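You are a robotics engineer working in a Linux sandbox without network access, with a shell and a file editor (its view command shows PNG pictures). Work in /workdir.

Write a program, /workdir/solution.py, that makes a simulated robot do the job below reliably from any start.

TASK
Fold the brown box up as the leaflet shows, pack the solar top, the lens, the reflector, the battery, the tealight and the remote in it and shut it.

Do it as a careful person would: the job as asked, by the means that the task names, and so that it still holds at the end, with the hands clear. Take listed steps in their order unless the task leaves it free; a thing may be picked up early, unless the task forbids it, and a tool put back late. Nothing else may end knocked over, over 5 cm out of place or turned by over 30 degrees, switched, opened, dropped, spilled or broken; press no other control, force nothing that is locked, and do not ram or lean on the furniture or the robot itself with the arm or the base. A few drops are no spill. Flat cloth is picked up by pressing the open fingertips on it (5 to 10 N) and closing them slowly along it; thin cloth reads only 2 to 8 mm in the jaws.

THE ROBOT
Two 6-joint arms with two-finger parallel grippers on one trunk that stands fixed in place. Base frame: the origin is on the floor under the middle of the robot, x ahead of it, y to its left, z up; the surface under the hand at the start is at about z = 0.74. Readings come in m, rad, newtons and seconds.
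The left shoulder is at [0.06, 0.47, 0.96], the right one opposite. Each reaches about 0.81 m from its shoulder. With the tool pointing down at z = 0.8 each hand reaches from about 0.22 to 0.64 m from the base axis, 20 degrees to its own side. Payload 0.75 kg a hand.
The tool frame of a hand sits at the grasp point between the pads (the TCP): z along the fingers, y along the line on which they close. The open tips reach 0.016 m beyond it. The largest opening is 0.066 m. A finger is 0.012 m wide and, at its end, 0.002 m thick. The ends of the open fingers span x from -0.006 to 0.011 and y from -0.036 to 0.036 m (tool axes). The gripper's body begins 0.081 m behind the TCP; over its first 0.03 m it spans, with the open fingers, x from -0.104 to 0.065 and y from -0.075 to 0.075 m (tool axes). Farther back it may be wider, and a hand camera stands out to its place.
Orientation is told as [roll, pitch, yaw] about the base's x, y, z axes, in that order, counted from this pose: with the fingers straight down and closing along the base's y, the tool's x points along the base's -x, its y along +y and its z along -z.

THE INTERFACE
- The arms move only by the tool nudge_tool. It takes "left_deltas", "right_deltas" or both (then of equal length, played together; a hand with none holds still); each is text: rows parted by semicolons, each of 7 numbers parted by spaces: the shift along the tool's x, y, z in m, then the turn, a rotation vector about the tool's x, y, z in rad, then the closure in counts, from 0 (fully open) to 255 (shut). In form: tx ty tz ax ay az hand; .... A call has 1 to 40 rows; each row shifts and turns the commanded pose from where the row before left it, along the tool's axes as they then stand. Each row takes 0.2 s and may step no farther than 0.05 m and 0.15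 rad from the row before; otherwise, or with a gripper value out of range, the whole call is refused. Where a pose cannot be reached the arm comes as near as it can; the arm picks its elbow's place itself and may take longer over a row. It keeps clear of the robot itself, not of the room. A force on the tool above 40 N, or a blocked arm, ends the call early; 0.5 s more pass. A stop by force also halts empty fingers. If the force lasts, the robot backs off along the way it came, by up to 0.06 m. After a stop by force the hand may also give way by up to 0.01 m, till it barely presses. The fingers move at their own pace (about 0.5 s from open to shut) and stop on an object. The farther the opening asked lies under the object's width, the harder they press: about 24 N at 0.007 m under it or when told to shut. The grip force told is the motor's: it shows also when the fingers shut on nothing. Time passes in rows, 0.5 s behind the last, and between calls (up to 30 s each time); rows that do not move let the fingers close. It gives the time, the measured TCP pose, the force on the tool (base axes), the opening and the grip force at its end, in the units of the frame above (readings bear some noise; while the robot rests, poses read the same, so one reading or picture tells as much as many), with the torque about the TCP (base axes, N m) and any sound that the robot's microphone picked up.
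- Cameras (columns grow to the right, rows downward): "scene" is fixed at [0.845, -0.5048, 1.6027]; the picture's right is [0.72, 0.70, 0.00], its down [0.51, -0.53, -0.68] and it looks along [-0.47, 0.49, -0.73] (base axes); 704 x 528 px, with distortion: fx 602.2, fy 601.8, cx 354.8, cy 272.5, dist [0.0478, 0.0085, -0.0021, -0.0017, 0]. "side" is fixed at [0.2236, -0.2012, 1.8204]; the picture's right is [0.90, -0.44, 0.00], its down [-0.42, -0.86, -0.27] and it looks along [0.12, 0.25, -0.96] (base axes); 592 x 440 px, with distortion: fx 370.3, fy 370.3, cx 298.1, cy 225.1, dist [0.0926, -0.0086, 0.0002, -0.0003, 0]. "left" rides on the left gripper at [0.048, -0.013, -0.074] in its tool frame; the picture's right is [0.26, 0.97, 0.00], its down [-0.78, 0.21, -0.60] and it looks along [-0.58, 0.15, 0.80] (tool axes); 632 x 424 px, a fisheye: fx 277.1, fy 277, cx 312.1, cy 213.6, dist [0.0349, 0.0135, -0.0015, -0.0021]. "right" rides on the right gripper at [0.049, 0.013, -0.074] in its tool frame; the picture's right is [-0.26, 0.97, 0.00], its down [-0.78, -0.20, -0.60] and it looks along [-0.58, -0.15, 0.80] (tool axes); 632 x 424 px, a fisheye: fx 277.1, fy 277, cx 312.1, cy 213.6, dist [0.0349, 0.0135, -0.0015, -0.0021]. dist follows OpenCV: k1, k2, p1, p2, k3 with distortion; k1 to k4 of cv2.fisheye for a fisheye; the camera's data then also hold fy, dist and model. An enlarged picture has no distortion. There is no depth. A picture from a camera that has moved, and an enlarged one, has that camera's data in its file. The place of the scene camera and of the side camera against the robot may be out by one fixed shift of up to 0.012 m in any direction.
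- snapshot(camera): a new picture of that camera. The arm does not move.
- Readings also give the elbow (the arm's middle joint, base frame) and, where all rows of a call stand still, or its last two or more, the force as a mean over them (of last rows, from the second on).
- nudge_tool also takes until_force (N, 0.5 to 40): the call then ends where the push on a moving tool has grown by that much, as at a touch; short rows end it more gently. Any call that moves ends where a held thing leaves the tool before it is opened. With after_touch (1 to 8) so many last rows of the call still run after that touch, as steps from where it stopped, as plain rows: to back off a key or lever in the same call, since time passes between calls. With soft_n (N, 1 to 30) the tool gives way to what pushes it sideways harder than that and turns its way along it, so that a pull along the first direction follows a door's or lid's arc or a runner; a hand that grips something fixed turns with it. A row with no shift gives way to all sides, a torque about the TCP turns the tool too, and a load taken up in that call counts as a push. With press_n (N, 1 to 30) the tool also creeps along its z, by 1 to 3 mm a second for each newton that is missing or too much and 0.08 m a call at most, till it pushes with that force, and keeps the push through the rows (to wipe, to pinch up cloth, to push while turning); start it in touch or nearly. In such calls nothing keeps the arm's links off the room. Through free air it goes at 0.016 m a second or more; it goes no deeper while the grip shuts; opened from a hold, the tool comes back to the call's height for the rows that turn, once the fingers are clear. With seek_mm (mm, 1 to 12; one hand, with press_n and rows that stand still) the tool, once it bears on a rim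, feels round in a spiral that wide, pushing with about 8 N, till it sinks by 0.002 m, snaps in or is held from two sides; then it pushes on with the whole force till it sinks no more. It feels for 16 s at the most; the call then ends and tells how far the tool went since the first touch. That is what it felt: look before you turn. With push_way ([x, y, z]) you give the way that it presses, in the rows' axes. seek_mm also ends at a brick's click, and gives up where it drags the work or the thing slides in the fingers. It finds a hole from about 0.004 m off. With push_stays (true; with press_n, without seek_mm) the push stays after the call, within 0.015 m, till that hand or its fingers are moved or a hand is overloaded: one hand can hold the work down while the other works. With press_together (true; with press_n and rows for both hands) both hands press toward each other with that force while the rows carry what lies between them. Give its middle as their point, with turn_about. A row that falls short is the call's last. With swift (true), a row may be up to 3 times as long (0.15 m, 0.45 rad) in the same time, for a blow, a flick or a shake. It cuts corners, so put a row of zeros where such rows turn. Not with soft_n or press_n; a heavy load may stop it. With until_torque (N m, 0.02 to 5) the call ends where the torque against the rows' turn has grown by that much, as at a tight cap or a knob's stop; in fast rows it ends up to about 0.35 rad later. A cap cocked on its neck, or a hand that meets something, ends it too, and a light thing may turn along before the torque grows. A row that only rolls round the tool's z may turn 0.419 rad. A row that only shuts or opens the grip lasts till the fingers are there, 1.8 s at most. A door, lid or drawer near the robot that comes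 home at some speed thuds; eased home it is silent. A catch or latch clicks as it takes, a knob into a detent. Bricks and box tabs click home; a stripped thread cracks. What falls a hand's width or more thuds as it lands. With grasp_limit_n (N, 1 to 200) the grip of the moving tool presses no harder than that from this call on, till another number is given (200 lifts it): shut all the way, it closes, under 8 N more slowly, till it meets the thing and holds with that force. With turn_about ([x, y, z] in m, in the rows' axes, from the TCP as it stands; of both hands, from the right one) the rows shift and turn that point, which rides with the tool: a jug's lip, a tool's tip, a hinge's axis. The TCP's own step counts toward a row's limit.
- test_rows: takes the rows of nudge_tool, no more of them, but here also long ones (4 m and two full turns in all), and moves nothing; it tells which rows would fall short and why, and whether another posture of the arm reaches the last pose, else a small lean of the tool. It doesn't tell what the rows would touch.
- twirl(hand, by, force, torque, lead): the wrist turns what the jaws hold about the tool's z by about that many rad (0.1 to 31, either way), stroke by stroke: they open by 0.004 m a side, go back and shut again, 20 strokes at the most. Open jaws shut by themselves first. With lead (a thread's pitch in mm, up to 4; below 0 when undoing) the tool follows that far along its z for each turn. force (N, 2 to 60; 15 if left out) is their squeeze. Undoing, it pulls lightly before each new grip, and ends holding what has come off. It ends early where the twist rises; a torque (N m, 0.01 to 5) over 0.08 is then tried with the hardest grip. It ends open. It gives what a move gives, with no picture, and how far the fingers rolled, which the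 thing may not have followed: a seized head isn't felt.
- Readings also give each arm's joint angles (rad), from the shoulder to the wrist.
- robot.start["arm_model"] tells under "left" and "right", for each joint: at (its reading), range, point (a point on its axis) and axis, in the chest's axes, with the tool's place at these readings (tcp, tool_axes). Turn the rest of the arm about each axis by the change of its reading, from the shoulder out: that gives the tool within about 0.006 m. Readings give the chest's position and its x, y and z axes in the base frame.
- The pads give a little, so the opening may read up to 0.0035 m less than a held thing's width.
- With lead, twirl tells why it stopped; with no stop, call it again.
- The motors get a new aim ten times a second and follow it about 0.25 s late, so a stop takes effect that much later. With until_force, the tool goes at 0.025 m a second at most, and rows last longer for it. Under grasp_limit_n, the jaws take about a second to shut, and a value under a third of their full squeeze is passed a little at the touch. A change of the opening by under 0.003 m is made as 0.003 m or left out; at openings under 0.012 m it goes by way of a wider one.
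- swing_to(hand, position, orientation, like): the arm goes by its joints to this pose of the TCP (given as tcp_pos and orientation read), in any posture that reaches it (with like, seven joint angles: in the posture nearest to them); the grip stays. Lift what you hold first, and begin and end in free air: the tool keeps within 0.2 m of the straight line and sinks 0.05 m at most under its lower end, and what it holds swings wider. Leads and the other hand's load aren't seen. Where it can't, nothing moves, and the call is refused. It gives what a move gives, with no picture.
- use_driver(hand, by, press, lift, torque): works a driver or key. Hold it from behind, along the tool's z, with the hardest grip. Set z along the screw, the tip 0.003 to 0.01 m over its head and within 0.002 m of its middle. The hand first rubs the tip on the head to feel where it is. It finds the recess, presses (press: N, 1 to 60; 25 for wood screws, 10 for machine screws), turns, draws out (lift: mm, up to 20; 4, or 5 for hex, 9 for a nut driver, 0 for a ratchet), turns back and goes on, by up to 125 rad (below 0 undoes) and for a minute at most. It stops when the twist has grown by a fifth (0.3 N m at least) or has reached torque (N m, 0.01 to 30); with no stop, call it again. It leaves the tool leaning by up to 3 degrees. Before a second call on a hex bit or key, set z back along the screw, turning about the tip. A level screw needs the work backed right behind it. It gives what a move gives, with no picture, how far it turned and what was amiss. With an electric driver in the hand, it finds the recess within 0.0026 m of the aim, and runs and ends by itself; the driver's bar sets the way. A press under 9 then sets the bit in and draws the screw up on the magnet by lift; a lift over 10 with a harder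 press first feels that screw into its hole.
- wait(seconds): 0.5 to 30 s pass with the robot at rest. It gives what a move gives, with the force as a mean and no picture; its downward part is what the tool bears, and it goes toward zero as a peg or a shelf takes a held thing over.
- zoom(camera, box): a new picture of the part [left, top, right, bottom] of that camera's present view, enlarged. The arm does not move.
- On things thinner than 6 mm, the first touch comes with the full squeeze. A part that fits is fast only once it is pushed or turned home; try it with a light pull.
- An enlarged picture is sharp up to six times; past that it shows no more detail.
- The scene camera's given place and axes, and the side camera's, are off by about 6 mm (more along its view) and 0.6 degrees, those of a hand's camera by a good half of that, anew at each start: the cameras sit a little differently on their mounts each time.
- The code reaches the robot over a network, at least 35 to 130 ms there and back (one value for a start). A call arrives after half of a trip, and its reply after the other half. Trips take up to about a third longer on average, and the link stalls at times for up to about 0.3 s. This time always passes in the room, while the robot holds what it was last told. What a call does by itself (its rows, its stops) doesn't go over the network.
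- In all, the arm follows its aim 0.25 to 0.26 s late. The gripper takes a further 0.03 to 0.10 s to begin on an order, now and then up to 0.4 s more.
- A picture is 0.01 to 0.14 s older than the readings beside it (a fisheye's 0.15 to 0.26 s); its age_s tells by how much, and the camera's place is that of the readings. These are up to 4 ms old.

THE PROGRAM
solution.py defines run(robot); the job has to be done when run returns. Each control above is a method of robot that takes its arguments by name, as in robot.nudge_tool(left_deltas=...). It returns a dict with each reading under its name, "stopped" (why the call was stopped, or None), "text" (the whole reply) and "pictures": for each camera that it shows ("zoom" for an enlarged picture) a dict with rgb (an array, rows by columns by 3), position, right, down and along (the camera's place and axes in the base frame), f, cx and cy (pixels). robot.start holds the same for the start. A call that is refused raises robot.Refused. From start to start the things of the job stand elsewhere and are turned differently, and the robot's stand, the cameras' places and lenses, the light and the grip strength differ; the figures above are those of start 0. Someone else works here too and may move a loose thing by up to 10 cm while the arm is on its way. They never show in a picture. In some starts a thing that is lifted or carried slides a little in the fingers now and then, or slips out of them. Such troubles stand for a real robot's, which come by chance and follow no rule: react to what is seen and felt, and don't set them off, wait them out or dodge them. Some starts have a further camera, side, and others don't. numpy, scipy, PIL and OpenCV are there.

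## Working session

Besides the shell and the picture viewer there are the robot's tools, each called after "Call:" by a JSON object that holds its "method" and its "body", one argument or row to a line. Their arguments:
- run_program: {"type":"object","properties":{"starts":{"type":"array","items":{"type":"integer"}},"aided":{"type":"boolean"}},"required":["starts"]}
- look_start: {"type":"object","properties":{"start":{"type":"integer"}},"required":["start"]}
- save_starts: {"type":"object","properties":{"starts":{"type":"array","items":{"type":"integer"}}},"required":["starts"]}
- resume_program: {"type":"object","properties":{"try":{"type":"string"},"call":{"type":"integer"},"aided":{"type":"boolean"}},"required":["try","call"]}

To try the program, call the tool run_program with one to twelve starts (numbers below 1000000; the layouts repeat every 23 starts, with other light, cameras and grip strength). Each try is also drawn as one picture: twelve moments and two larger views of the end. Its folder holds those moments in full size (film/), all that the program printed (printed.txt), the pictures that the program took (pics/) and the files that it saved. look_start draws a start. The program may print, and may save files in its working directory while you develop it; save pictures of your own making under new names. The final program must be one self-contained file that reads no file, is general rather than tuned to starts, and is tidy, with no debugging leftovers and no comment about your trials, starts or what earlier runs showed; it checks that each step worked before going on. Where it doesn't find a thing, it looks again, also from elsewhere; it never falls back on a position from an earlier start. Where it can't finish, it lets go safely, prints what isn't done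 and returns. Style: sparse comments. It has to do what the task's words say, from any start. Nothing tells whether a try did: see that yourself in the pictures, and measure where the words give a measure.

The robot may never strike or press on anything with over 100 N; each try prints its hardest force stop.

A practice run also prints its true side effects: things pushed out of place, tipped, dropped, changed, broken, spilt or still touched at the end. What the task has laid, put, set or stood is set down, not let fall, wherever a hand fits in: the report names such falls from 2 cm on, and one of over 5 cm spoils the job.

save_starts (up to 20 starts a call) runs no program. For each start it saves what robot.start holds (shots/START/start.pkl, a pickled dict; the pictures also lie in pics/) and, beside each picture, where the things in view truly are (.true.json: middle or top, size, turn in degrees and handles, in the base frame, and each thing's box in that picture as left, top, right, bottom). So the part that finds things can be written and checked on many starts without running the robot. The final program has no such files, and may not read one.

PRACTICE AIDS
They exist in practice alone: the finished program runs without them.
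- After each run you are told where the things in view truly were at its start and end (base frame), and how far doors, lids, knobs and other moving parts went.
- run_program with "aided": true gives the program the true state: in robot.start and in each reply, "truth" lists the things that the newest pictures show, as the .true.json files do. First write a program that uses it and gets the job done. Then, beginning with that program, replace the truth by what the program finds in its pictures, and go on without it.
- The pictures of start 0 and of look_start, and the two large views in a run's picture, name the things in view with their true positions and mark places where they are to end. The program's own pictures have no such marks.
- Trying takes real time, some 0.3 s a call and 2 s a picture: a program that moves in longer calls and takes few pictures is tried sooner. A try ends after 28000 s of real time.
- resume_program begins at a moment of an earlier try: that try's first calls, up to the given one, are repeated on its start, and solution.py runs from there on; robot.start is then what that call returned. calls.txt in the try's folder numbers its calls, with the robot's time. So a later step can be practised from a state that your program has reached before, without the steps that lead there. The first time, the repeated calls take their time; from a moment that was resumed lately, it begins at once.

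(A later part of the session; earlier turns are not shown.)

```bash
cd /workdir/dev && sed -n 260,490p a_fold.py
```

```text
            break
        miss = apply(inv(H) @ arm.now, grip(angle)[1]) - place(angle)
        bias = bias - .6 * miss
        note(rig, f' a {angle:.0f} e {1000*miss[[0,2]]} b {1000*bias[[0,2]]} gap {1000*grip(angle)[2]:.0f} {1000*arm.opening:.0f}', 'wall|lid|inner')
    lock_front(rig, H, hold)
    hold.release()


def lock_front(rig, H, hold):
    """Squeezes the foot of the inner wall past its dead centre and lets the tabs find their slots."""
    arm = rig.left
    R, outer = stance(arm, H, 25, -5)

    def go(x, z, gap, closure, down):
        point = corner(-outer, gap)
        T = arm.pushing(tool_at(R, apply(H, [x, 0, z]), point), -down * Z, point)
        rig.move({arm: [(T, closure), T], hold.arm: [hold.against(0 * Z)]}, step=.004)
        note(rig, f' lock {1000*apply(inv(H)@arm.now,corner(-outer,arm.opening))[[0,2]]} gap {1000*arm.opening:.1f}', 'fwall|top|inner')

    go(-.031, .0015, .033, .033, 8)
    go(-.0135, .007, .016, 0, 0)
    rig.call('wait', seconds=3)
    for closure, down in (0, 0), (0, 8), (.005, 8), (.008, 8), (.011, 8), (.014, 8):
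        go(-.0095, .007, .009, closure, down)
    let_go(rig, arm, arm.now)


def seat_front(rig, B):
    """Squeezes the foot of the inner wall and eases off again, while the other hand presses the tabs down."""
    left, right = rig.arms
    T = tool_at(stance(right, B @ hinge(0, .1, 205), 3, 43)[0], apply(B, [-.085, .0995, .054]))
    held = take_front(rig, B, .072, .011)
    rig.travel({right: (shift(0, -.1, .06) @ T, 0)})
    note(rig, f' pinched {1000*left.opening:.1f}', 'fwall|top|inner')
    rig.move({right: [shift(0, 0, .02) @ T, shift(0, 0, .006) @ T]}, step=.015)
    rig.settle([right], .0015)
    rig.move({right: [right.pushing(T, -16 * Z)] * 2}, step=.004)
    note(rig, f' pressed {1000*apply(inv(B),right.tip())}', 'fwall|top|inner')
    for closure in .005, .008, .011, .014:
        rig.move({left: [(held, closure), held]})
        note(rig, f' gap {1000*left.opening:.1f}', 'fwall|top|inner')
    rig.move({right: [shift(0, 0, .005) @ T, shift(0, 0, .02) @ T, shift(0, -.1, .06) @ T]}, step=.015)
    let_go(rig, left, held)


def pinch(rig, arm, T):
    rig.travel({arm: (shift(0, 0, .07) @ T, .03)})
    rig.move({arm: [T]}, step=.015)
    rig.settle([arm], .002)
    rig.move({arm: [(T, 0), T, T]})
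    return T


def let_go(rig, arm, T):
    rig.move({arm: [(T, .03), T, shift(0, 0, .07) @ T]})


def take_front(rig, B, x=.002, z=.018):
    lean = np.interp(B[1, 3], [-.1, .1], [25, -3])
    return pinch(rig, rig.left, tool_at(stance(rig.left, B @ hinge(0, .103, 90), lean)[0], apply(B, [x, .103, z])))


def carry(rig, B, G):
    """Takes the tray by its front wall and slides it to G."""
    T = G @ inv(B) @ take_front(rig, B)
    rig.move({rig.left: [T]}, step=.008)
    rig.settle([rig.left], .002)
    let_go(rig, rig.left, T)


def slip_under(rig, B, T, run_up=.025, gap=OPEN):
    """Tilts the tray so that the lid leaves the table while the right hand's lower finger slides under it to T. The left hand keeps its grip."""
    left, right = rig.arms
    outside = shift(-run_up * B[:3, 1]) @ T
    rig.travel({right: (shift(0, 0, .09) @ outside, gap)})
    rig.move({right: [outside]}, step=.015)
    held = take_front(rig, B)
    rig.move({left: [B @ turn(X, -15, [0, .106, 0]) @ inv(B) @ held] * 2}, step=.005)
    note(rig, ' tilted', 'wall|lid|inner')
    rig.move({right: [T]}, step=.01)
    rig.settle([right], .0015)
    rig.move({left: [held] * 2}, step=.005)
    note(rig, ' lowered', 'wall|lid|inner')
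    return held


def raise_wing(rig, B, sx, top=45):
    """Slips a finger under the end of a wing and bends it up while the other hand pins the lid."""
    arm = rig.right
    R, lower = stance(arm, B @ hinge(0, 0, -90), 15 * (sx > 0), 45)
    point = fingertip(lower, OPEN)

    def place(angle):
        x, _, z = .033 * polar(angle)
        return np.array([sx * (.098 + x + .0086), -.323, max(z - .009, .003)])

    def tool(angle, off=0 * X):
        return tool_at(R, apply(B, place(angle) + off), point)

    let_go(rig, rig.left, slip_under(rig, B, tool(22), .035))
    hold = Hold(rig, rig.left, B, (sx * .03, -.265), 42, 20, .02)
    bias, angle = 0 * X, 22
    for goal in 22, 34, top, top:
        ways = {arm: [], hold.arm: []}
        for angle in (angle + goal) / 2, goal:
            force = B[:3, :3] @ (9 * polar(angle + 90) * [sx, 0, 1] + 5 * Y)
            ways[arm].append(arm.pushing(tool(angle, bias), force, point))
            ways[hold.arm].append(hold.against(force))
        rig.move(ways, step=.004)
        if goal == top:
            rig.call('wait', seconds=2)
        miss = apply(inv(B) @ arm.now, point) - place(angle)
        bias = bias - .6 * miss
        note(rig, f' w {angle} e {1000*miss}', 'wall|lid|inner')
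    rig.move({arm: [tool(20), tool(20, -.03 * Y), tool(20, .06 * Z - .04 * Y)], hold.arm: [hold.against(0 * Z)]}, step=.008)
    hold.release()


def fold_wing(rig, B, sx, start, top):
    fold = Fold(rig, rig.right, B @ hinge(sx * .098, -.315, 90 - 90 * sx), .041, start, 34 + 4 * sx).hover()
    hold = Hold(rig, rig.left, B, (0, -.255), 42).press()
    fold.touch().push(hold, top)
    hold.release()


def fold_flap(rig, B, start, top):
    fold = Fold(rig, rig.right, B @ hinge(0, -.3605, -90), .0425, max(start, 12), 10, 40)
    if start > 25:
        fold.hover().touch()
    else:
        let_go(rig, rig.left, slip_under(rig, B, fold.tool(fold.start)))
    hold = Hold(rig, rig.left, B, (0, -.28), 42, 20, .015)
    fold.push(hold, top, .5)
    hold.release()


def on_lid(angle, reach):
    """A place on the lid's outer face, in the back wall's hinge frame, when the lid points at that angle."""
    wall = np.interp(angle, [0, 23, 104], [0, 13, 90])
    return .0515 * polar(wall) + reach * polar(angle) - CARD / 2 * polar(angle + 90)


def under_lid(arm, H, angle, off=0 * X):
    return tool_at(stance(arm, H, 10, 45)[0], apply(H, on_lid(angle, .2025) - .03 * polar(max(angle, 68)) + off))


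def raise_lid(rig, B):
    """Holds the tray and lifts the lid by its end till the back wall stands, then lets it come back to about where it rests."""
    arm, H = rig.right, B @ hinge(-.025, -.1065, -90)
    held = slip_under(rig, B, under_lid(arm, H, 11), .05, 0)
    rig.move({rig.left: [rig.left.pushing(B @ turn(X, 9, [0, .103, .018]) @ inv(B) @ held, -8 * Z)]}, step=.005)
    for angles in np.linspace(11, 60, 8), np.linspace(65, 115, 8):
        rig.move({arm: [arm.pushing(under_lid(arm, H, a), H[:3, :3] @ polar(a + 90) * 1.5) for a in angles]}, step=.012)
        note(rig, f' lid {angles[-1]}', 'wall|lid|inner')
    rig.call('wait', seconds=6)
    rig.move({arm: [under_lid(arm, H, a) for a in np.linspace(115, 55, 7)]}, step=.02)
    let_go(rig, rig.left, held)


def span(arm, H, upper, lower, force=0 * X, lean=0):
    """The waypoint that has the fingertips at two places in H, pushing with that force."""
    across = np.subtract(lower, upper)
    R, side = stance(arm, H, lean, np.degrees(np.arctan2(-across[2], across[0])))
    gap = min(np.linalg.norm(across), OPEN)
    return arm.pushing(tool_at(R, apply(H, upper), fingertip(-side, gap)), H[:3, :3] @ force), gap


def upper_tip(arm, H):
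    return apply(inv(H), arm.tip(-stance(arm, H, 0)[1]))


def shut_lid(rig, B):
    """The right hand brings the lid over and backs the box, while the left hand stops it sliding and then tucks the flap in."""
    left, right = rig.arms
    H, F = B @ hinge(-.025, -.1065, -90), B @ hinge(-.025, 0, 90)

    def place(angle):
        return on_lid(angle, np.interp(angle, [85, 100, 108], [.175, .09, .05]))

    def closer(angle, off=0 * X, push=0):
        force = polar(angle + 90) * np.interp(angle, [60, 85, 108, 115], [0, 1, 3.5, 7]) - push * X
        across = polar(np.interp(angle, [100, 120], [-45, -38])) * np.interp(angle, [108, 125], [1e-4, OPEN])
        if angle > 145:
            across = [.002, 0, .036] - place(angle)
        return span(right, H, place(angle) + off, place(angle) + across + off, force, 10)

    def backstop(y, z, push=0):
        return span(left, F, [y, 0, z], [y, 0, z] + 1e-4 * polar(-45), -push * X)

    def on_top(rise):
        return [-.1065, 0, .0515] + .181 * polar(rise) + CARD / 2 * polar(rise + 90)

    def on_flap(rise, fold):
        return [-.1065, 0, .0515] + .2025 * polar(rise) + .028 * polar(rise - fold) + CARD / 2 * polar(rise - fold + 90)

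    rig.travel({left: backstop(.135, .11)})
    rig.move({left: [backstop(.12, .04), backstop(.111, .038)]}, step=.012)
    bias, angle = 0 * X, 65
    for goal in 85, 100, 110, 125, 135, 145, 153, 153:
        angles = np.linspace(angle, goal, 4)[1:]
        rig.move({right: [closer(a, bias) for a in angles],
                  left: [backstop(.11, .038, np.interp(a, [70, 115, 150], [0, 5, 0])) for a in angles]}, step=.008)
        angle = goal
        miss = upper_tip(right, H) - place(angle)
        bias = bias - .6 * miss
        note(rig, f' a {angle} e {1000*miss[[0,2]]}', 'wall|lid|inner')
    wide = .064 * X
    rig.move({left: [backstop(.17, .045), backstop(.17, .19), span(left, F, on_top(38), on_top(38) + wide)]}, step=.02)
    rig.move({left: [span(left, F, on_top(rise), on_top(rise) + wide, -Z) for rise in (28, 20)]}, step=.008)
    lead = on_top(20) - upper_tip(left, F)
    note(rig, f' caught {1000*lead}', 'wall|lid|inner')
    for rise, fold in (19, 55), (19, 72), (18, 87), (17, 98), (16, 104), (16, 104), (13, 103), (10, 101):
        force = polar(rise - fold - 90) * np.interp(fold, [58, 104], [0, 8]) - 3 * Z
        rig.move({left: [span(left, F, on_top(rise) + lead, on_flap(rise, fold) + lead, force)], right: [closer(angle, bias, -force[0])]}, step=.005)
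        slip, miss = upper_tip(left, F) - on_top(rise), upper_tip(right, H) - place(angle)
        lead, bias = lead - .6 * slip, bias - .6 * miss * X
        note(rig, f' t {rise} {fold} {1000*slip[[0,2]]} {1000*miss[[0,2]]} gap {1000*left.gap:.0f} {1000*left.opening:.0f}', 'wall|lid|inner')
    rig.move({left: [span(left, F, on_top(9) + lead, on_top(9) + lead + .056 * polar(-22), -3 * Z)], right: [closer(angle, bias)]}, step=.005)
    note(rig, ' out', 'wall|lid|inner')
    pressed = span(left, F, on_top(0) + lead, on_top(0) + lead + .06 * polar(-22), -3 * Z)
    rig.move({left: [pressed], right: [closer(angle, bias, 2)]}, step=.004)
    note(rig, ' pressed', 'wall|lid|inner')
    rig.call('wait', seconds=5)
    rig.move({right: [closer(angle, .015 * X), closer(angle, .05 * X + .08 * Z)]}, step=.008)
    note(rig, ' off', 'wall|lid|inner')
    rig.move({left: [span(left, F, on_top(3), on_top(3) + .06 * polar(-22))]}, step=.004)
    note(rig, ' eased', 'wall|lid|inner')
    rig.move({left: [shift(0, .1, .15) @ left.goal]})
    note(rig, ' free', 'wall|lid|inner')
```

```bash
cd /workdir/dev && cat a_wtrack.py a_xitems.py a_ypack.py
```

```text
ENDS = {-1: 'near', 1: 'far'}


class Panel:
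    """A flat part of the box. Its corners and its crease (a point on it and the way out from it) are told on the flat blank."""

    def __init__(self, parent, crease, out, corners):
        self.parent, self.pivot, self.axis = parent, np.array([*crease, CARD / 2]), np.cross(out, Z)
        a = np.array([[x, y, CARD / 2] for x, y in corners])
        b = np.roll(a, -1, 0)
        lengths = np.linalg.norm(b - a, axis=1)
        self.outward = np.cross(b - a, Z) / lengths[:, None] * np.sign(np.cross(a, b)[:, 2].sum())
        self.bounds = (self.outward * a).sum(1)
        marks = [(i, (k + .5) / n) for i, n in enumerate((lengths / .007).astype(int)) for k in range(n)]
        self.rim = np.array([a[i] + t * (b[i] - a[i]) for i, t in marks])
        self.rim_outward = self.outward[[i for i, _ in marks]]


def box_panels():
    def strip(x0, y0, x1, y1):
        return [(x0, y0), (x1, y1), (-x1, y1), (-x0, y0)]

    panels = {'base': Panel(None, (0, 0), X, strip(.1015, -.1065, .1015, .1065)),
              'front wall': Panel('base', (0, .1065), Y, strip(.101, .1065, .101, .1575)),
              'wall top': Panel('front wall', (0, .1575), Y, strip(.098, .1575, .098, .1645)),
              'inner wall': Panel('wall top', (0, .1645), Y, strip(.098, .1645, .0945, .2135)),
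              'back wall': Panel('base', (0, -.1065), -Y, strip(.101, -.1065, .101, -.158)),
              'lid': Panel('back wall', (0, -.158), -Y, strip(.097, -.158, .097, -.3605)),
              'flap': Panel('lid', (0, -.3605), -Y, strip(.091, -.3605, .08, -.403))}
    side = [(.1015, -.103), (.1515, -.103), (.1515, .103), (.1015, .103)]
    ear = [(.1045, .103), (.15, .103), (.15, .141), (.14, .161), (.1045, .161)]
    wing = [(.098, -.164), (.113, -.1715), (.122, -.182), (.139, -.21), (.139, -.337), (.098, -.353)]
    for sx, end in ENDS.items():
        panels[f'{end} side'] = Panel('base', (sx * .1015, 0), sx * X, np.multiply(side, [sx, 1]))
        panels[f'{end} wing'] = Panel('lid', (sx * .098, 0), sx * X, np.multiply(wing, [sx, 1]))
        for sy, wall in (1, 'front'), (-1, 'back'):
            panels[f'{end} {wall} ear'] = Panel(f'{end} side', (0, sy * .103), sy * Y, np.multiply(ear, [sx, sy]))
    return panels


PANELS = box_panels()
FLAT = {name: 0 for name in PANELS if name != 'base'}
FRONT = 'front wall', 'wall top', 'inner wall'
CUT_FLAT, CUT_UP = .3, .7


def lineage(name):
    return [name, *lineage(PANELS[name].parent)] if name else []


def panel_poses(B, angles):
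    poses = {None: B}
    for name, panel in PANELS.items():
        poses[name] = poses[panel.parent] @ turn(panel.axis, angles.get(name, 0), panel.pivot)
    return [poses[name] for name in PANELS]


def first_hit(poses, eye, points, owners):
    """For rays from the eye to points: the share of the way at which each meets a panel other than its owner, and which."""
    shares = np.full((len(poses), len(points)), np.inf)
    for i, (T, panel) in enumerate(zip(poses, PANELS.values())):
        start, ways = (eye - T[:3, 3]) @ T[:3, :3], (points - eye) @ T[:3, :3]
        share = (CARD / 2 - start[2]) / ways[:, 2]
        hit = np.all((start + share[:, None] * ways) @ panel.outward.T < panel.bounds + .0005, 1) & (owners != i)
        shares[i, hit] = share[hit]
    return shares.min(0), shares.argmin(0)


def contour(view, poses, hidden=()):
    """The box's edges in view: points, the way out across each, its panel, and whether the table lies behind it."""
    eye, parts = view.T[:3, 3], []
    for i, (T, (name, panel)) in enumerate(zip(poses, PANELS.items())):
        if not set(hidden) & set(lineage(name)):
            rim, outward, up = apply(T, panel.rim), panel.rim_outward @ T[:3, :3].T, T[:3, 2]
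            up = up * np.sign((eye - T[:3, 3]) @ up)
            across = np.cross(np.cross(up, outward), rim - eye)
            across *= np.sign((across * outward).sum(1))[:, None] / np.linalg.norm(across, axis=1)[:, None]
            cut = (across @ up < 0)[:, None] * (CUT_FLAT if up[2] > .7 else CUT_UP)
            parts.append((rim + CARD * (.5 - cut) * up, across, np.full(len(rim), i)))
    points, across, owners = map(np.concatenate, zip(*parts))
    seen = first_hit(poses, eye, points, owners)[0] > .985
    share, behind = first_hit(poses, eye, points + .004 * across, owners)
    normals = np.array([T[:3, 2] for T in poses])
    free = np.isinf(share)
    distinct = (share > 1.03) & (abs((normals[owners] * normals[behind]).sum(1)) < .85)
    keep = seen & (free | distinct) & view.inside(view.project(points), 8)
    return points[keep], across[keep], owners[keep], free[keep]


def find_edges(view, points, across, free, span):
    """How far out from each point the nearest fitting edge lies, its strength up to 1, and whether a finger hides the place."""
    s = np.arange(-span - .002, span + .00201, .0005)
    uv = view.project(points)
    line = uv[:, None] + s[None, :, None] * (view.project(points + .001 * across) - uv)[:, None] / .001
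    brown, light, card = sample(view.brown, line), sample(view.light, line), sample(view.card, line)
    inner, outer = np.s_[:, 2:-6], np.s_[:, 6:-2]
    drop = (brown[inner] - brown[outer]) / .2 * np.clip(-2 * card[:, 8:], 0, 1)
    step = abs(light[inner] - light[outer]) / (light[inner] + light[outer]) / .15 * np.clip(2 * card[:, 8:], 0, 1)
    strength = np.where(free[:, None], drop, step) * np.clip(2 * card[:, :-8], 0, 1)
    s = s[4:-4]
    weights = strength ** 2 * (abs(s - s[(strength * (1 - .5 * (s / span) ** 2)).argmax(1)][:, None]) < .0016) * (strength > 0) + 1e-9
    blind = (sample(view.dark, line).max(1) > .5)
    return weights @ s / weights.sum(1), np.minimum(strength.max(1), 1), blind


def agreement(views, B, angles, hidden):
    """How well the pictures show the edges that the box would have."""
    poses, total = panel_poses(B, angles), 0
    for view in views:
        points, across, _, free = contour(view, poses, hidden)
        _, strength, blind = find_edges(view, points, across, free, .002)
        astray = sample(view.card, view.project(points - .004 * across)) < -.5
        total += ((strength - .35 - astray) * ~blind).sum()
    return total


def search_box(views, B, angles, hidden, reach, turns, step=.015):
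    """The place near B at which card lies inside the box's outline and table outside it."""
    shifts = np.arange(-reach, reach + 1e-6, step)
    shifts = np.stack(np.meshgrid(shifts, shifts, [0]), -1).reshape(-1, 1, 3)
    scores = np.zeros((len(turns), len(shifts)))
    for view in views:
        points, across, _, free = contour(view, panel_poses(B, angles), hidden)
        points, across = points[free][::2], across[free][::2]
        card = cv2.GaussianBlur(view.card, (0, 0), 2)
        for i, degrees in enumerate(turns):
            for side in -1, 1:
                uv = view.project(apply(turn(Z, degrees, B[:3, 3]), points + side * .8 * step * across) + shifts)
                scores[i] -= side * (sample(card, uv) * view.inside(uv)).sum(1)
    i, k = np.unravel_index(scores.argmax(), scores.shape)
    return shift(shifts[k, 0]) @ turn(Z, turns[i], B[:3, 3]) @ B


def fit_box(views, B, angles, hidden=(), spans=(.016, .012, .008, .005, .003, .003)):
    """Refines the box's place, its creases' angles and the cameras' poses. Also gives the share of its outline that was found."""
    names, angles = list(PANELS), dict(angles)
    moved_by = np.array([[crease in lineage(name) for crease in names[1:]] for name in names])
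    spread = np.r_[.05, .05, .3, [.001 if name in FRONT[1:] else .05 for name in names[1:]], np.tile([.0012] * 3 + [.004] * 3, len(views))]
    total, first = np.zeros(len(spread)), [view.T for view in views]
    for span in spans:
        poses, rows, misses, weights, found = panel_poses(B, angles), [], [], [], []
        for k, view in enumerate(views):
            points, across, owners, free = contour(view, poses, hidden)
            miss, strength, blind = find_edges(view, points, across, free, span)

            def turning(axis, about):
                return (np.cross(axis, points - about) * across).sum(1)

            creases = [turning(T[:3, :3] @ panel.axis, apply(T, panel.pivot)) for T, panel in zip(poses, PANELS.values())][1:]
            cameras = np.zeros((len(points), 6 * len(views)))
            cameras[:, 6 * k:6 * k + 6] = -np.c_[across, np.cross(points - view.T[:3, 3], across)]
            rows.append(np.c_[across[:, :2], turning(Z, B[:3, 3]), np.transpose(creases) * moved_by[owners], cameras])
            misses.append(miss)
            weights.append(np.where(strength > .3, strength, 0) * np.where(free, 1, .4))
            found.append(((strength > .3) & (abs(miss) < .002))[free & ~blind])
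        J, miss, weight, step = np.vstack(rows), np.concatenate(misses), np.concatenate(weights), 0 * total
        noise = max(span / 4, .001)
        for _ in range(4):
            weighted = J.T * weight / (noise ** 2 + (miss - J @ step) ** 2)
            step = np.linalg.solve(weighted @ J + np.diag(spread ** -2), weighted @ miss - total / spread ** 2)
        total += step
        B = shift(*step[:2], 0) @ turn(Z, np.degrees(step[2]), B[:3, 3]) @ B
        angles = {name: angles[name] + np.degrees(change) for name, change in zip(names[1:], step[3:])}
        for view, T, error in zip(views, first, total[len(names) + 2:].reshape(-1, 6)):
            view.T = shift(T[:3, 3]) @ from_vector(error) @ pose(T[:3, :3])
    found = np.concatenate(found)
    return B, angles, found.sum() / max(len(found), 60)


def shapes(crease):
    """The ways in which a crease, and those that go with it, may stand."""
    if crease == 'front wall':
        ways = [(a, 0, 0) for a in range(0, 40, 3)] + [(a, b, b * .6) for a in range(20, 70, 8) for b in range(15, 90, 15)] + [(90, 88, 92)]
        return [dict(zip(FRONT, way)) for way in ways]
    if crease == 'back wall':
        return [{crease: a, 'lid': b} for a in (0, 5, 10, 20, 30, 40, 50, 60, 70, 80, 88) for b in range(-10, 93, 6) if b < a + 15]
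    return [{crease: a} for a in range(-45 * ('ear' in crease), 130, 4)]


def track(views, B, angles, moved, doubtful=()):
    """Finds the box near B by the panels that have kept their angles, then the angles of the creases that have moved or may have."""
    B = search_box(views, B, angles, moved, .12, range(-30, 31, 5))
    B, angles, _ = fit_box(views, B, angles, moved)
    creases, guesses = [*moved, *doubtful], [angles]
    for i, crease in enumerate(creases):
        options = [{**guess, **shape} for guess in guesses for shape in [{}] + shapes(crease)]
        options.sort(key=lambda option: -agreement(views, B, option, moved[i + 1:]))
        rivals = [option for option in options if abs(option[creases[0]] - options[0][creases[0]]) > 30]
        guesses = options[:1] + rivals[:i + 1 < len(moved)]
    return fit_box(views, B, guesses[0], spans=(.005, .004, .003, .003))


class Item:
    """A thing to pack: its size, its place in the box, and how its side and the patches on its top look.

    A look is (light, red against blue, green against both) as logarithms, counted from the table's.
    A patch is (place along the item, length, width, look); things as long as wide are round.
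    """

    def __init__(self, size, slot, side, top, *patches):
        self.length, self.width, self.height = size
        self.slot, self.side, self.patches = slot, side, [(0, *size[:2], top), *patches]
        self.opening = min(self.width + .015, OPEN)

    def fills(self, gap):
        return abs(gap - self.width + .002) < .006

    @staticmethod
    def covers(xy, along, length, width):
        x, y = abs(xy[..., 0] - along), abs(xy[..., 1])
        return np.hypot(x, y) < length / 2 if length == width else (x < length / 2) & (y < width / 2)

    def render(self, eye, pixel, ground):
        """Its picture in the plane of its top as seen from the eye (told from its foot), and a mask that takes in some ground."""
        s = np.arange(-int(.056 / pixel), int(.056 / pixel) + 1) * pixel
        xy = np.stack(np.meshgrid(s, s), -1)
        image, mask = np.full((len(s), len(s), 3), ground, np.float32), np.zeros((len(s), len(s)), np.float32)
        for z in np.linspace(0, self.height, 6):
            level = eye[:2] + (xy - eye[:2]) * (eye[2] - z) / (eye[2] - self.height)
            image[self.covers(level, 0, self.length, self.width)] = self.side
            mask[self.covers(level, 0, self.length + .011, self.width + .011)] = 1
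        for *shape, look in self.patches:
            image[self.covers(xy, *shape)] = look
        return cv2.GaussianBlur(image * LOOK_WEIGHTS, (0, 0), .0007 / pixel), mask / mask.sum()


LOOK_WEIGHTS, CARD_LOOK = np.float32([1, 3, 3]), (-.25, .45, .04)
ITEMS = {'solar top': Item((.052, .052, .019), (.04, -.062), (-1.5, 0, 0), (-.85, 0, 0), (0, .035, .035, (-.8, -.28, -.13))),
         'lens': Item((.051, .051, .019), (-.04, -.062), (-.25, 1.5, .33), (-.1, 1.5, .33)),
         'reflector': Item((.044, .044, .024), (.04, -.006), (-1.2, 0, 0), (-.8, 0, 0), (0, .0405, .0405, (.35, .04, 0))),
         'battery': Item((.052, .034, .016), (-.04, -.002), (-.55, -.05, .55), (-.3, -.08, .55), (0, .041, .023, (.45, .05, 0))),
         'tealight': Item((.038, .038, .017), (-.04, .052), (.05, .25, .04), (.45, .19, .03), (0, .006, .006, (.1, .6, .14))),
         'remote': Item((.058, .034, .015), (.04, .053), (0, .04, 0), (.5, .04, 0), (-.016, .01, .01, (-.1, .9, -.4)),
                        (0, .01, .01, (-.3, 0, 0)), (.016, .01, .01, (-.3, -.1, .45)))}


def match_item(view, item, near, reach, pixel=.001, ground=(0, 0, 0)):
    """The best likeness (up to 1) of the item within reach of a place, and its frame there."""
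    looks = np.float32(np.log(view.colour) @ [[1 / 3, 1, -.5], [1 / 3, 0, 1], [1 / 3, -1, -.5]]) * LOOK_WEIGHTS
    count = int(reach / pixel) + int(.056 / pixel)
    s = np.arange(-count, count + 1) * pixel
    plane = np.stack(np.meshgrid(s, s, item.height), -1)[:, :, 0]

    def mean(image, weights):
        return cv2.matchTemplate(np.ascontiguousarray(image), weights, cv2.TM_CCORR)

    def match(degrees):
        P = near @ turn(Z, degrees)
        seen = cv2.remap(looks, np.float32(view.project(apply(P, plane))), None, cv2.INTER_LINEAR, borderValue=(-3, 0, 0))
        image, mask = item.render(apply(inv(P), view.T[:3, 3]), pixel, ground)
        level, levels = np.tensordot(mask, image, 2), np.dstack([mean(seen[..., k], mask) for k in range(3)])
        image, off = np.float32(image - level), levels - level
        off[..., 0] = np.minimum(off[..., 0] + .8, 0)
        spread = mean((seen ** 2).sum(2), mask) - (levels ** 2).sum(2) + np.tensordot(mask, image ** 2, 2).sum()
        _, best, _, place = cv2.minMaxLoc(2 * mean(seen, image * mask[..., None]) / (spread + (off ** 2).sum(2)))
        return best, degrees, P @ shift(np.subtract(place, int(reach / pixel)) * pixel, 0)

    found = max(map(match, range(0, 360, 20) if item.length > item.width else [0]))
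    if item.length > item.width:
        found = max([found, *(match(found[1] + degrees) for degrees in (-8, -4, 4, 8))])
    return found[0], found[2]


def hand_points(gap):
    """Points on the outside of the fingers, the rail and the cameras, in the tool's frame."""
    fingers = [(x, side * (gap / 2 + y), .016 - .065 * t) for t in np.linspace(0, 1, 8) for side in (-1, 1)
               for x in (.001 - .028 * t, .006, .011 + .018 * t) for y in (.008 * t, .002 + .025 * t)]
    return np.vstack([fingers, HAND_BODY])


def clearance(points, obstacles):
    """The least distance of the points from (frame, length, width, height) blocks, which are round where as long as wide."""
    least = 1
    for P, length, width, height in obstacles:
        x, y, z = apply(inv(P), points).T
        aside = np.hypot(x, y) - length / 2 if length == width else np.maximum(abs(x) - length / 2, abs(y) - width / 2)
        least = min(least, np.maximum(aside, z - height).min())
    return least


def tray_walls(B):
    return [(B @ shift(x, y, 0), length, width, .054) for x, y, length, width in
            ((.1015, 0, .006, .213), (-.1015, 0, .006, .213), (0, .103, .203, .01), (0, -.103, .203, .006))]


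def plan_grasp(arm, item, P, Q, obstacles):
    """The poses that take the item at P and set it down at Q (frames under the item, x along it)."""
    points, found = hand_points(item.opening), []
    for lean in 15, 5, 22, 30, 38:
        held = tool_at(rot(Y, lean) @ rot(Z, 180) @ DOWN, [0, 0, .0075])
        for spin in range(0, 360, 180 if item.length > item.width else 15):
            take, put = P @ turn(Z, spin) @ held, Q @ held
            joints = [arm.solve(shift(0, 0, z) @ T) for T in (take, put) for z in (-.01, .08)]
            if all(q is not None and q[1] < 1.1 for q in joints):
                x, _, z = (apply(take, points) - P[:3, 3]).T
                tight = sum(max(.006 - clearance(apply(T, points), obstacles), 0) for T in (take, put))
                overhang = max((x - .5 * z).max() - .02, 0) * (P[0, 3] > .5)
                twist = np.abs(joints[0] - joints[2])[3:].max() + np.abs(joints[0] - arm.aim)[3:].max()
                found.append((abs(lean - 15) + 6 * twist + 3000 * tight + 1000 * overhang, take, put))
    if not found:
        raise Trouble('a thing lies out of reach')
    return min(found, key=lambda grasp: grasp[0])[1:]


def hover_over(rig, arm, take, gap):
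    T = take @ shift(0, 0, -.03)
    way = to_vector(inv(arm.goal) @ T)
    if np.linalg.norm(way[:3]) > .02 or np.linalg.norm(way[3:]) > .2:
        if arm.goal[2, 3] < TABLE + .09:
            rig.move({arm: [shift(0, 0, .05) @ arm.goal]})
        rig.travel({arm: (shift(0, 0, .06) @ T, OPEN)})
    rig.move({arm: [(T, gap)]}, step=.02)
    rig.settle([arm], .002)


def grasp(rig, arm, item, take):
    """Goes down and shuts the fingers. True where the item is between them."""
    rig.move({arm: [(take @ shift(0, 0, -.025), item.opening), take]}, step=.01)
    if (arm.now - take)[2, 3] < .008:
        rig.settle([arm], .002, 2)
        rig.move({arm: [(take, 0), take, take]})
        if item.fills(arm.opening):
            return True
    rig.move({arm: [(take, item.opening), take, shift(0, 0, .08) @ take]}, step=.02)
    return False


def bring(rig, arm, take, put, B):
    """Carries what the hand holds low over the table, and higher only over the tray."""
    way = [shift(0, 0, .04) @ take]
    before, after = (apply(inv(B), T[:3, 3])[1] for T in (take, put))
    if before > .19:
        way.append(shift(0, 0, .04) @ take @ from_vector(to_vector(inv(take) @ put) * (before - .175) / (before - after)))
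    rig.move({arm: way + [shift(0, 0, .034) @ way[-1], shift(0, 0, .072) @ put]}, step=.02)


def set_down(rig, arm, item, put):
    """Lowers what the hand holds and lets it go. True where it was still there."""
    rig.move({arm: [shift(0, 0, .03) @ put]}, step=.015)
    rig.settle([arm], .002)
    rig.move({arm: [put, arm.pushing(put, -2 * Z)]}, step=.008)
    held = item.fills(arm.opening)
    rig.move({arm: [(put, item.width + .007), put, put, shift(0, 0, .08) @ put]}, step=.015)
    return held
```

```bash
cd /workdir/dev && cat a_vis.py && cat dry.py dry2.py && cat logs.py
```

```text
class View:
    """A picture with its camera. T is the camera's pose: x right, y down, z along."""

    def __init__(self, picture, name, arm=None):
        self.name, self.arm, self.rgb = name, arm, picture['rgb']
        self.model, self.dist = picture.get('model'), picture.get('dist')
        self.focal = np.array([picture['f'], picture.get('fy', picture['f'])])
        self.centre = np.array([picture['cx'], picture['cy']])
        u, _, v = np.linalg.svd(np.array([picture['right'], picture['down'], picture['along']]).T)
        self.T = pose(u @ v, picture['position'])
        if arm:
            if arm.eye is None:
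                arm.eye = arm.first_eye = inv(arm.reading) @ self.T
            self.q = arm.q
            self.T = arm.now @ arm.eye
        self.read_colours()

    def read_colours(self):
        """Maps of colour and light against the table's, and of card (1), table (-1) and what is too dark to tell."""
        rgb = cv2.GaussianBlur(self.rgb.astype(np.float32), (0, 0), .7) + 4
        uv = self.project(np.stack(np.meshgrid(np.arange(.25, .6, .01), np.arange(-.55, .5, .01), TABLE), -1).reshape(-1, 3))
        seen = rgb[tuple(uv[self.inside(uv)].astype(int).T[::-1])]
        seen = np.vstack([seen, rgb[::40, ::40].reshape(-1, 3)])
        seen = seen[seen.mean(1) > .6 * np.percentile(seen.mean(1), 85)]
        hue = np.log(seen[:, 0] / seen[:, 2])
        self.colour = rgb / np.median(seen[hue < np.percentile(hue, 10) + .08], 0)
        self.light, self.brown = self.colour.mean(2), self.colour[..., 0] - self.colour[..., 2]
        card = np.clip((np.log(self.colour[..., 0] / self.colour[..., 2]) - .25) / .12, -1, 1)
        self.dark = ((self.light < .5) & (self.brown < .08)).astype(np.float32)
        self.card = card * (1 - self.dark)

    def project(self, points, T=None):
        p = apply(inv(self.T if T is None else T), points)
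        xy, z = p[..., :2], p[..., 2:]
        if self.model == 'fisheye':
            r = np.linalg.norm(xy, axis=-1, keepdims=True) + 1e-12
            a = np.arctan2(r, z)
            xy = xy / r * a * np.polyval([*self.dist[::-1], 1], a * a)
        else:
            xy = xy / np.maximum(z, 1e-3)
            if self.model:
                k1, k2, p1, p2, k3 = self.dist
                x, y = xy[..., 0], xy[..., 1]
                r = x * x + y * y
                g = 1 + r * (k1 + r * (k2 + r * k3))
                xy = np.stack([x * g + 2 * p1 * x * y + p2 * (r + 2 * x * x), y * g + p1 * (r + 2 * y * y) + 2 * p2 * x * y], -1)
        return xy * self.focal + self.centre

    def inside(self, uv, margin=4):
        return np.all((uv > margin) & (uv < np.array(self.rgb.shape[1::-1]) - 1 - margin), -1)


def sample(image, uv):
    return map_coordinates(image, [uv[..., 1], uv[..., 0]], order=1, mode='nearest')


HALF_OUTLINE = [(0, .2135), (.039, .2135), (.040, .2165), (.071, .2165), (.073, .2135), (.0945, .2135), (.098, .1615), (.1045, .161),
                (.140, .161), (.150, .141), (.150, .104), (.1515, .103), (.1515, -.103), (.150, -.104), (.150, -.141), (.140, -.161),
                (.1045, -.161), (.098, -.164), (.106, -.1665), (.113, -.1715), (.122, -.182), (.131, -.195), (.139, -.210), (.139, -.337),
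                (.098, -.353), (.097, -.3605), (.091, -.3605), (.080, -.403), (0, -.403)]


def outline(step=.006):
    """Points on the flat blank's upper rim, and the outward direction at each."""
    corners = np.array(HALF_OUTLINE + [(-x, y) for x, y in HALF_OUTLINE[-2:0:-1]])
    points, normals = [], []
    for a, b in zip(corners, np.roll(corners, -1, 0)):
        length = np.linalg.norm(b - a)
        if length > .009:
            count = int(length / step)
            for t in (np.arange(count) + .5) / count:
                points.append([*(a + t * (b - a)), CARD])
                normals.append(unit([a[1] - b[1], b[0] - a[0], 0]))
    return np.array(points), np.array(normals)


def sight_blank(view, T, spans=(30, 25, 20, 12, 6, 3, 3)):
    """The camera's pose against the flat blank, from the guess T, with its information matrix and the count of rim points that fit."""
    rgb = view.rgb.astype(np.float32)
    brown, grey = cv2.GaussianBlur(rgb[..., 0] - rgb[..., 2], (0, 0), .7), rgb.mean(2)
    rim, outward = outline()
    for span in spans:
        uv = view.project(rim, T)
        along = view.project(rim + 1e-4 * np.cross(Z, outward), T) - uv
        normal = along[:, ::-1] * [1, -1] / np.linalg.norm(along, axis=1)[:, None]
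        normal *= np.sign((normal * (view.project(rim + 1e-4 * outward, T) - uv)).sum(1))[:, None]
        s = np.arange(-span - 4, span + 4.01, .5)
        line = uv[:, None] + s[None, :, None] * normal[:, None]
        b, g = sample(brown, line), sample(grey, line)
        drop = (b[:, 6:-10] - b[:, 10:-6]) * (g[:, 16:] > .6 * g[:, :-16])
        i, k = np.arange(len(uv)), np.clip(drop.argmax(1), 1, drop.shape[1] - 2)
        before, peak, after = drop[i, k - 1], drop[i, k], drop[i, k + 1]
        found = s[8 + k] + .5 * np.clip(.5 * (before - after) / np.minimum(before - 2 * peak + after, -1e-6), -1, 1)
        ok = (peak > 12) & view.inside(uv)
        target = (uv + found[:, None] * normal)[ok]

        def misses(T):
            return ((view.project(rim[ok], T) - target) * normal[ok]).sum(1)

        for _ in range(5):
            r = misses(T)
            J = np.array([(misses(T @ from_vector(e * 1e-5)) - r) / 1e-5 for e in np.eye(6)]).T
            weighted = J.T / (1 + (r / max(span / 6, .5)) ** 2)
            T = T @ from_vector(-np.linalg.solve(weighted @ J + np.diag([10] * 3 + [.3] * 3) * span ** 2, weighted @ r))
    return T, weighted @ J, int((abs(r) < 1).sum())


def whitener(information):
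    spread = inv(information + np.eye(6)) + np.diag([.0004 ** 2] * 3 + [.002 ** 2] * 3)
    return np.linalg.cholesky(inv(spread)).T


def calibrate(arms, sightings, B, guess):
    """Fits the blank's place and each arm's joint offsets, mount and camera mount to (arm, joints, camera pose, whitener) sightings."""
    spread = np.r_[[.035] * 6, [.008] * 3, [.005] * 3, [.003] * 3, [.006] * 3]

    def place(x):
        return B @ shift(.03 * x[:2], 0) @ turn(Z, 4 * x[2])

    def misses(x):
        for arm, v in zip(arms, x[3:].reshape(2, -1) * spread):
            arm.offsets = v[:6]
            arm.mount = shift(arm.shoulder) @ from_vector(v[6:12]) @ shift(-arm.shoulder)
            arm.eye = arm.first_eye @ from_vector(v[12:])
        blank = place(x)
        return np.concatenate([W @ to_vector(inv(blank @ T) @ arm.true(q) @ arm.eye) for arm, q, T, W in sightings] + [x])

    x = least_squares(misses, guess, loss='soft_l1', f_scale=2, ftol=1e-4).x
    return x, place(x), np.sqrt(np.mean(misses(x)[:-len(x)] ** 2))
"""dry.py START [dx dy dyaw] : whole job with ideal arms; reports small margins"""
import sys,io,contextlib,json
exec(open("/workdir/dev/off.py").read())
from scipy.spatial import cKDTree
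def boxpts(lo,hi,h=.012):
    ax=[np.linspace(a,b,max(2,int((b-a)/h)+1)) for a,b in zip(lo,hi)]
    P=np.stack(np.meshgrid(*ax),-1).reshape(-1,3)
    return P[np.any(np.isclose(P,lo)|np.isclose(P,hi),1)]
def hand(arm,gap):
    s=-1 if arm.name=='left' else 1
    body=[boxpts((-.02,-.076,-.1),(.02,.076,-.072)),boxpts((-.034,-.04,-.19),(.034,.04,-.095)),boxpts((.039,s*.013-.014,-.097),(.065,s*.013+.014,-.074)),boxpts((-.104,-.026,-.14),(-.03,.026,-.085))]
    f=[]
    for t in np.linspace(.12,1.3,10):
        u=min(t,1); z=.016-.065*t
        for sg in (1,-1):
            for x in np.linspace(.001-.028*u,.011+.018*u,4):
                for y in (gap/2+.008*u,gap/2+.002+.025*u): f.append((x,sg*y,z))
    return np.vstack(body),np.array(f)
ROWS=[]; real={}; MODE=['']
op=Arm.pushing
def pushing(s,T,F,point=fingertip()):
    A=op(s,T,F,point); real[s.name,tuple(np.round(A[:3,3],5))]=T; return A
Arm.pushing=pushing
def check(g,travel):
    pts={}; row={}
    for a in g.arms:
        T=real.get((a.name,tuple(np.round(a.goal[:3,3],5))),a.goal); q=a.solve(T,a.aim); a.q=a.aim if q is None else q; a.opening=a.gap
        b,f=hand(a,a.gap); b=apply(T,b); f=apply(T,f); P=np.vstack([b,f]); pts[a]=P
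        n=a.name[0]
        row[n+'.reach']=.603-dist(a,a.goal),.02; row[n+'.joint']=min((a.aim-JOINT_LOW).min(),(JOINT_HIGH-a.aim).min()),.12; row[n+'.q4']=a.aim[4],.2
        row[n+'.bodyz']=b[:,2].min()-.74,.015; low=P[P[:,2]<.85]
        if travel and a in travel: row[n+'.travelz']=P[:,2].min()-.74,.068
        C=apply(a.goal,np.vstack(hand(a,a.gap))); row[n+'.keep']=np.maximum(C[:,0]-.172,C[:,2]-.83).min(),.03
        if TAG[0] not in ITEMS and not JOB.packed:
            P2=np.vstack([P,apply(T,hand_points(a.gap))])
            row[n+'.items']=clearance(P2,[(pose(rot(Z,TR[k]['yaw']),[*TR[k]['centre'][:2],.74]),i.length,i.width,i.height+.005) for k,i in ITEMS.items()]),.015
        P=P[P[:,1]<.16]
        if len(P): row[n+'.leaflet']=(.60+.6*(P[:,2]-.74)-P[:,0]).min(),.03
    for a,o in (g.arms,g.arms[::-1]):
        q=a.aim+a.offsets; rise=UPPER_BEND-q[1]; e=a.shoulder+UPPER_ARM*np.array([np.cos(rise)*np.cos(q[0]),np.cos(rise)*np.sin(q[0]),np.sin(rise)])
        T=a.goal; L=np.linspace(T[:3,3]-HAND*T[:3,2],e,31)
        row[('travel' if travel else '')+a.name[0]+'.fore']=cKDTree(pts[o]).query(L)[0].min()-.035,.045
    row['travelhands' if travel else 'hands']=cKDTree(pts[g.left]).query(pts[g.right])[0].min(),.025
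    ROWS.append(row)
def play(g,plan,**k):
    travel=sys._getframe(1).f_code.co_name=='travel'; n=max(map(len,plan.values()))
    for i in range(n):
        for a,rows in plan.items(): a.aim,a.gap=rows[i]
        if travel or i==n-1: check(g,travel and list(plan))
    g.robot.n+=1+n//40; return True
Rig.play=play
Rig.call=lambda g,c,**k: {'stopped':None}
Rig.look=lambda *a,**k: None
Rig.settle=lambda *a,**k: None
def swing(g,arm,T): arm.q=arm.aim=arm.reach(T)
Rig.swing=swing
def flush():
    keys=sorted({k for r in ROWS for k in r}); bad=[]
    for k in keys:
        v=min(r[k] for r in ROWS if k in r)
        if v[0]<v[1]: bad.append(f'{k}={v[0]:.3f}')
    if bad: builtins.print(' ',TAG[0],*bad)
    ROWS.clear()
def tag(job,what,a): flush(); TAG[0]=what
def note(*a): pass
def glance(*a): pass
S=int(sys.argv[1]); TR={}
for f in glob.glob(f'/workdir/shots/{S}/pics/*.true.json'):
    for t in json.load(open(f))['things']: TR[t['name']]=t
OFF=pose(rot(Z,float(sys.argv[4])),[float(sys.argv[2]),float(sys.argv[3]),0]) if len(sys.argv)>2 else np.eye(4)
def report(*a): pass
record=report_item=report
def track(views,B,A,moved,doubtful=()):
    w=TAG[0]; A=dict(A)
    for n in moved: A[n]=13 if 'creasing' in w else 95
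    if 'side up' in w: A[moved[1]]=A[moved[2]]=-38
    if 'front wall' in moved and 'creasing' not in w: A['wall top']=90
    if 'tabs' in w: JOB.rig.clicks=2
    if 'shut' in w: A['lid']=90
    return (WHERE[0] if WHERE else B),A,.9
WHERE=[]
oc,od=carry,drag
def carry(g,B,G): oc(g,B,G); WHERE[:]=[G@OFF]
def drag(g,B,G): od(g,B,G); WHERE[:]=[G@OFF]
def fit_box(v,B,A,**k): return B,A,.9
def match_item(view,item,near,reach,*a):
    n=[k for k in ITEMS if ITEMS[k] is item][0]; t=TR[n]; return .9,pose(rot(Z,t['yaw']),[*t['centre'][:2],.74])
Item.fills=lambda s,g: True
JOB=Job(Spy(Fake(S))); g=JOB.rig
t=TR['brown box']; JOB.B=pose(rot(Z,t['yaw']+180),[*t['centre'][:2],.74])
for a,s in zip(g.arms,(1,-1)): g.travel({a:pose(DOWN,[.3,s*.42,1.0])})
try: JOB.survey(); JOB.fold_sides(); JOB.fold_ears(); JOB.fold_front(); JOB.pack(); JOB.fold_lid(); JOB.shut(); JOB.stand_clear()
finally: flush(); builtins.print(g.robot.n,'calls')
src0=open('/workdir/dev/dry.py').read()
import sys; sys.argv=[sys.argv[0],'14']
exec(src0[:src0.index('try: JOB.survey()')])
def trial(name,B,f):
    WHERE[:]=[B]; JOB.B=B; TAG[0]=''; JOB.survey(); ROWS.clear(); QS.clear()
    try: f(B); JOB.survey()
    except Trouble as e: builtins.print(name,'TROUBLE',e); ROWS.clear(); return
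    TAG[0]=name; flush()
QS=[]
def at(x,y,a=0): return pose(rot(Z,a),[x,y,.74])
exec(open('/workdir/dev/off.py').read())
print=builtins.print
def getlog(r): return pickle.load(open(f'/workdir/runs/{r}/log.pkl','rb'))
def mkview(d):
    v=object.__new__(View); v.__dict__.update({k:d[k] for k in d if k!='png'}); v.rgb=cv2.imdecode(d['png'],1); v.read_colours(); return v
def tbox(e): t=e['truth']['brown box']; return pose(rot(Z,t['yaw']+180),[*t['centre'][:2],.74])
def tangles(e):
    A={n:0 for n in HINGES}
    for n,t in e['truth'].items():
        if 'now' in t and n.startswith('brown box'): A[partname(n)]=t['now']
    return A
def sheet(ims,path,cols=3,scale=1):
    ims=[cv2.resize(i,None,fx=scale,fy=scale,interpolation=cv2.INTER_AREA) for i in ims]
    while len(ims)%cols: ims.append(ims[0]*0)
    cv2.imwrite(path,np.vstack([np.hstack(ims[i:i+cols]) for i in range(0,len(ims),cols)])[...,::-1])
RUNS=['050_start0','051_start0','052_start14','052_start17','052_start20','053_start8','053_start14','053_start15','053_start17','053_start20']

def overlay(v,B,A):
    im=v.rgb.copy(); p,m,o,f=contour(v,panel_poses(B,A)); miss,st,bl=find_edges(v,p,m,f,.003)
    for uv,ff,s_,b in zip(v.project(p),f,st,bl): cv2.circle(im,tuple(np.round(uv*8).astype(int)),9,(90,90,255) if b else ((0,255,0) if ff else (0,255,255)) if s_>.3 else (255,0,0),-1,cv2.LINE_AA,3)
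    return im
```

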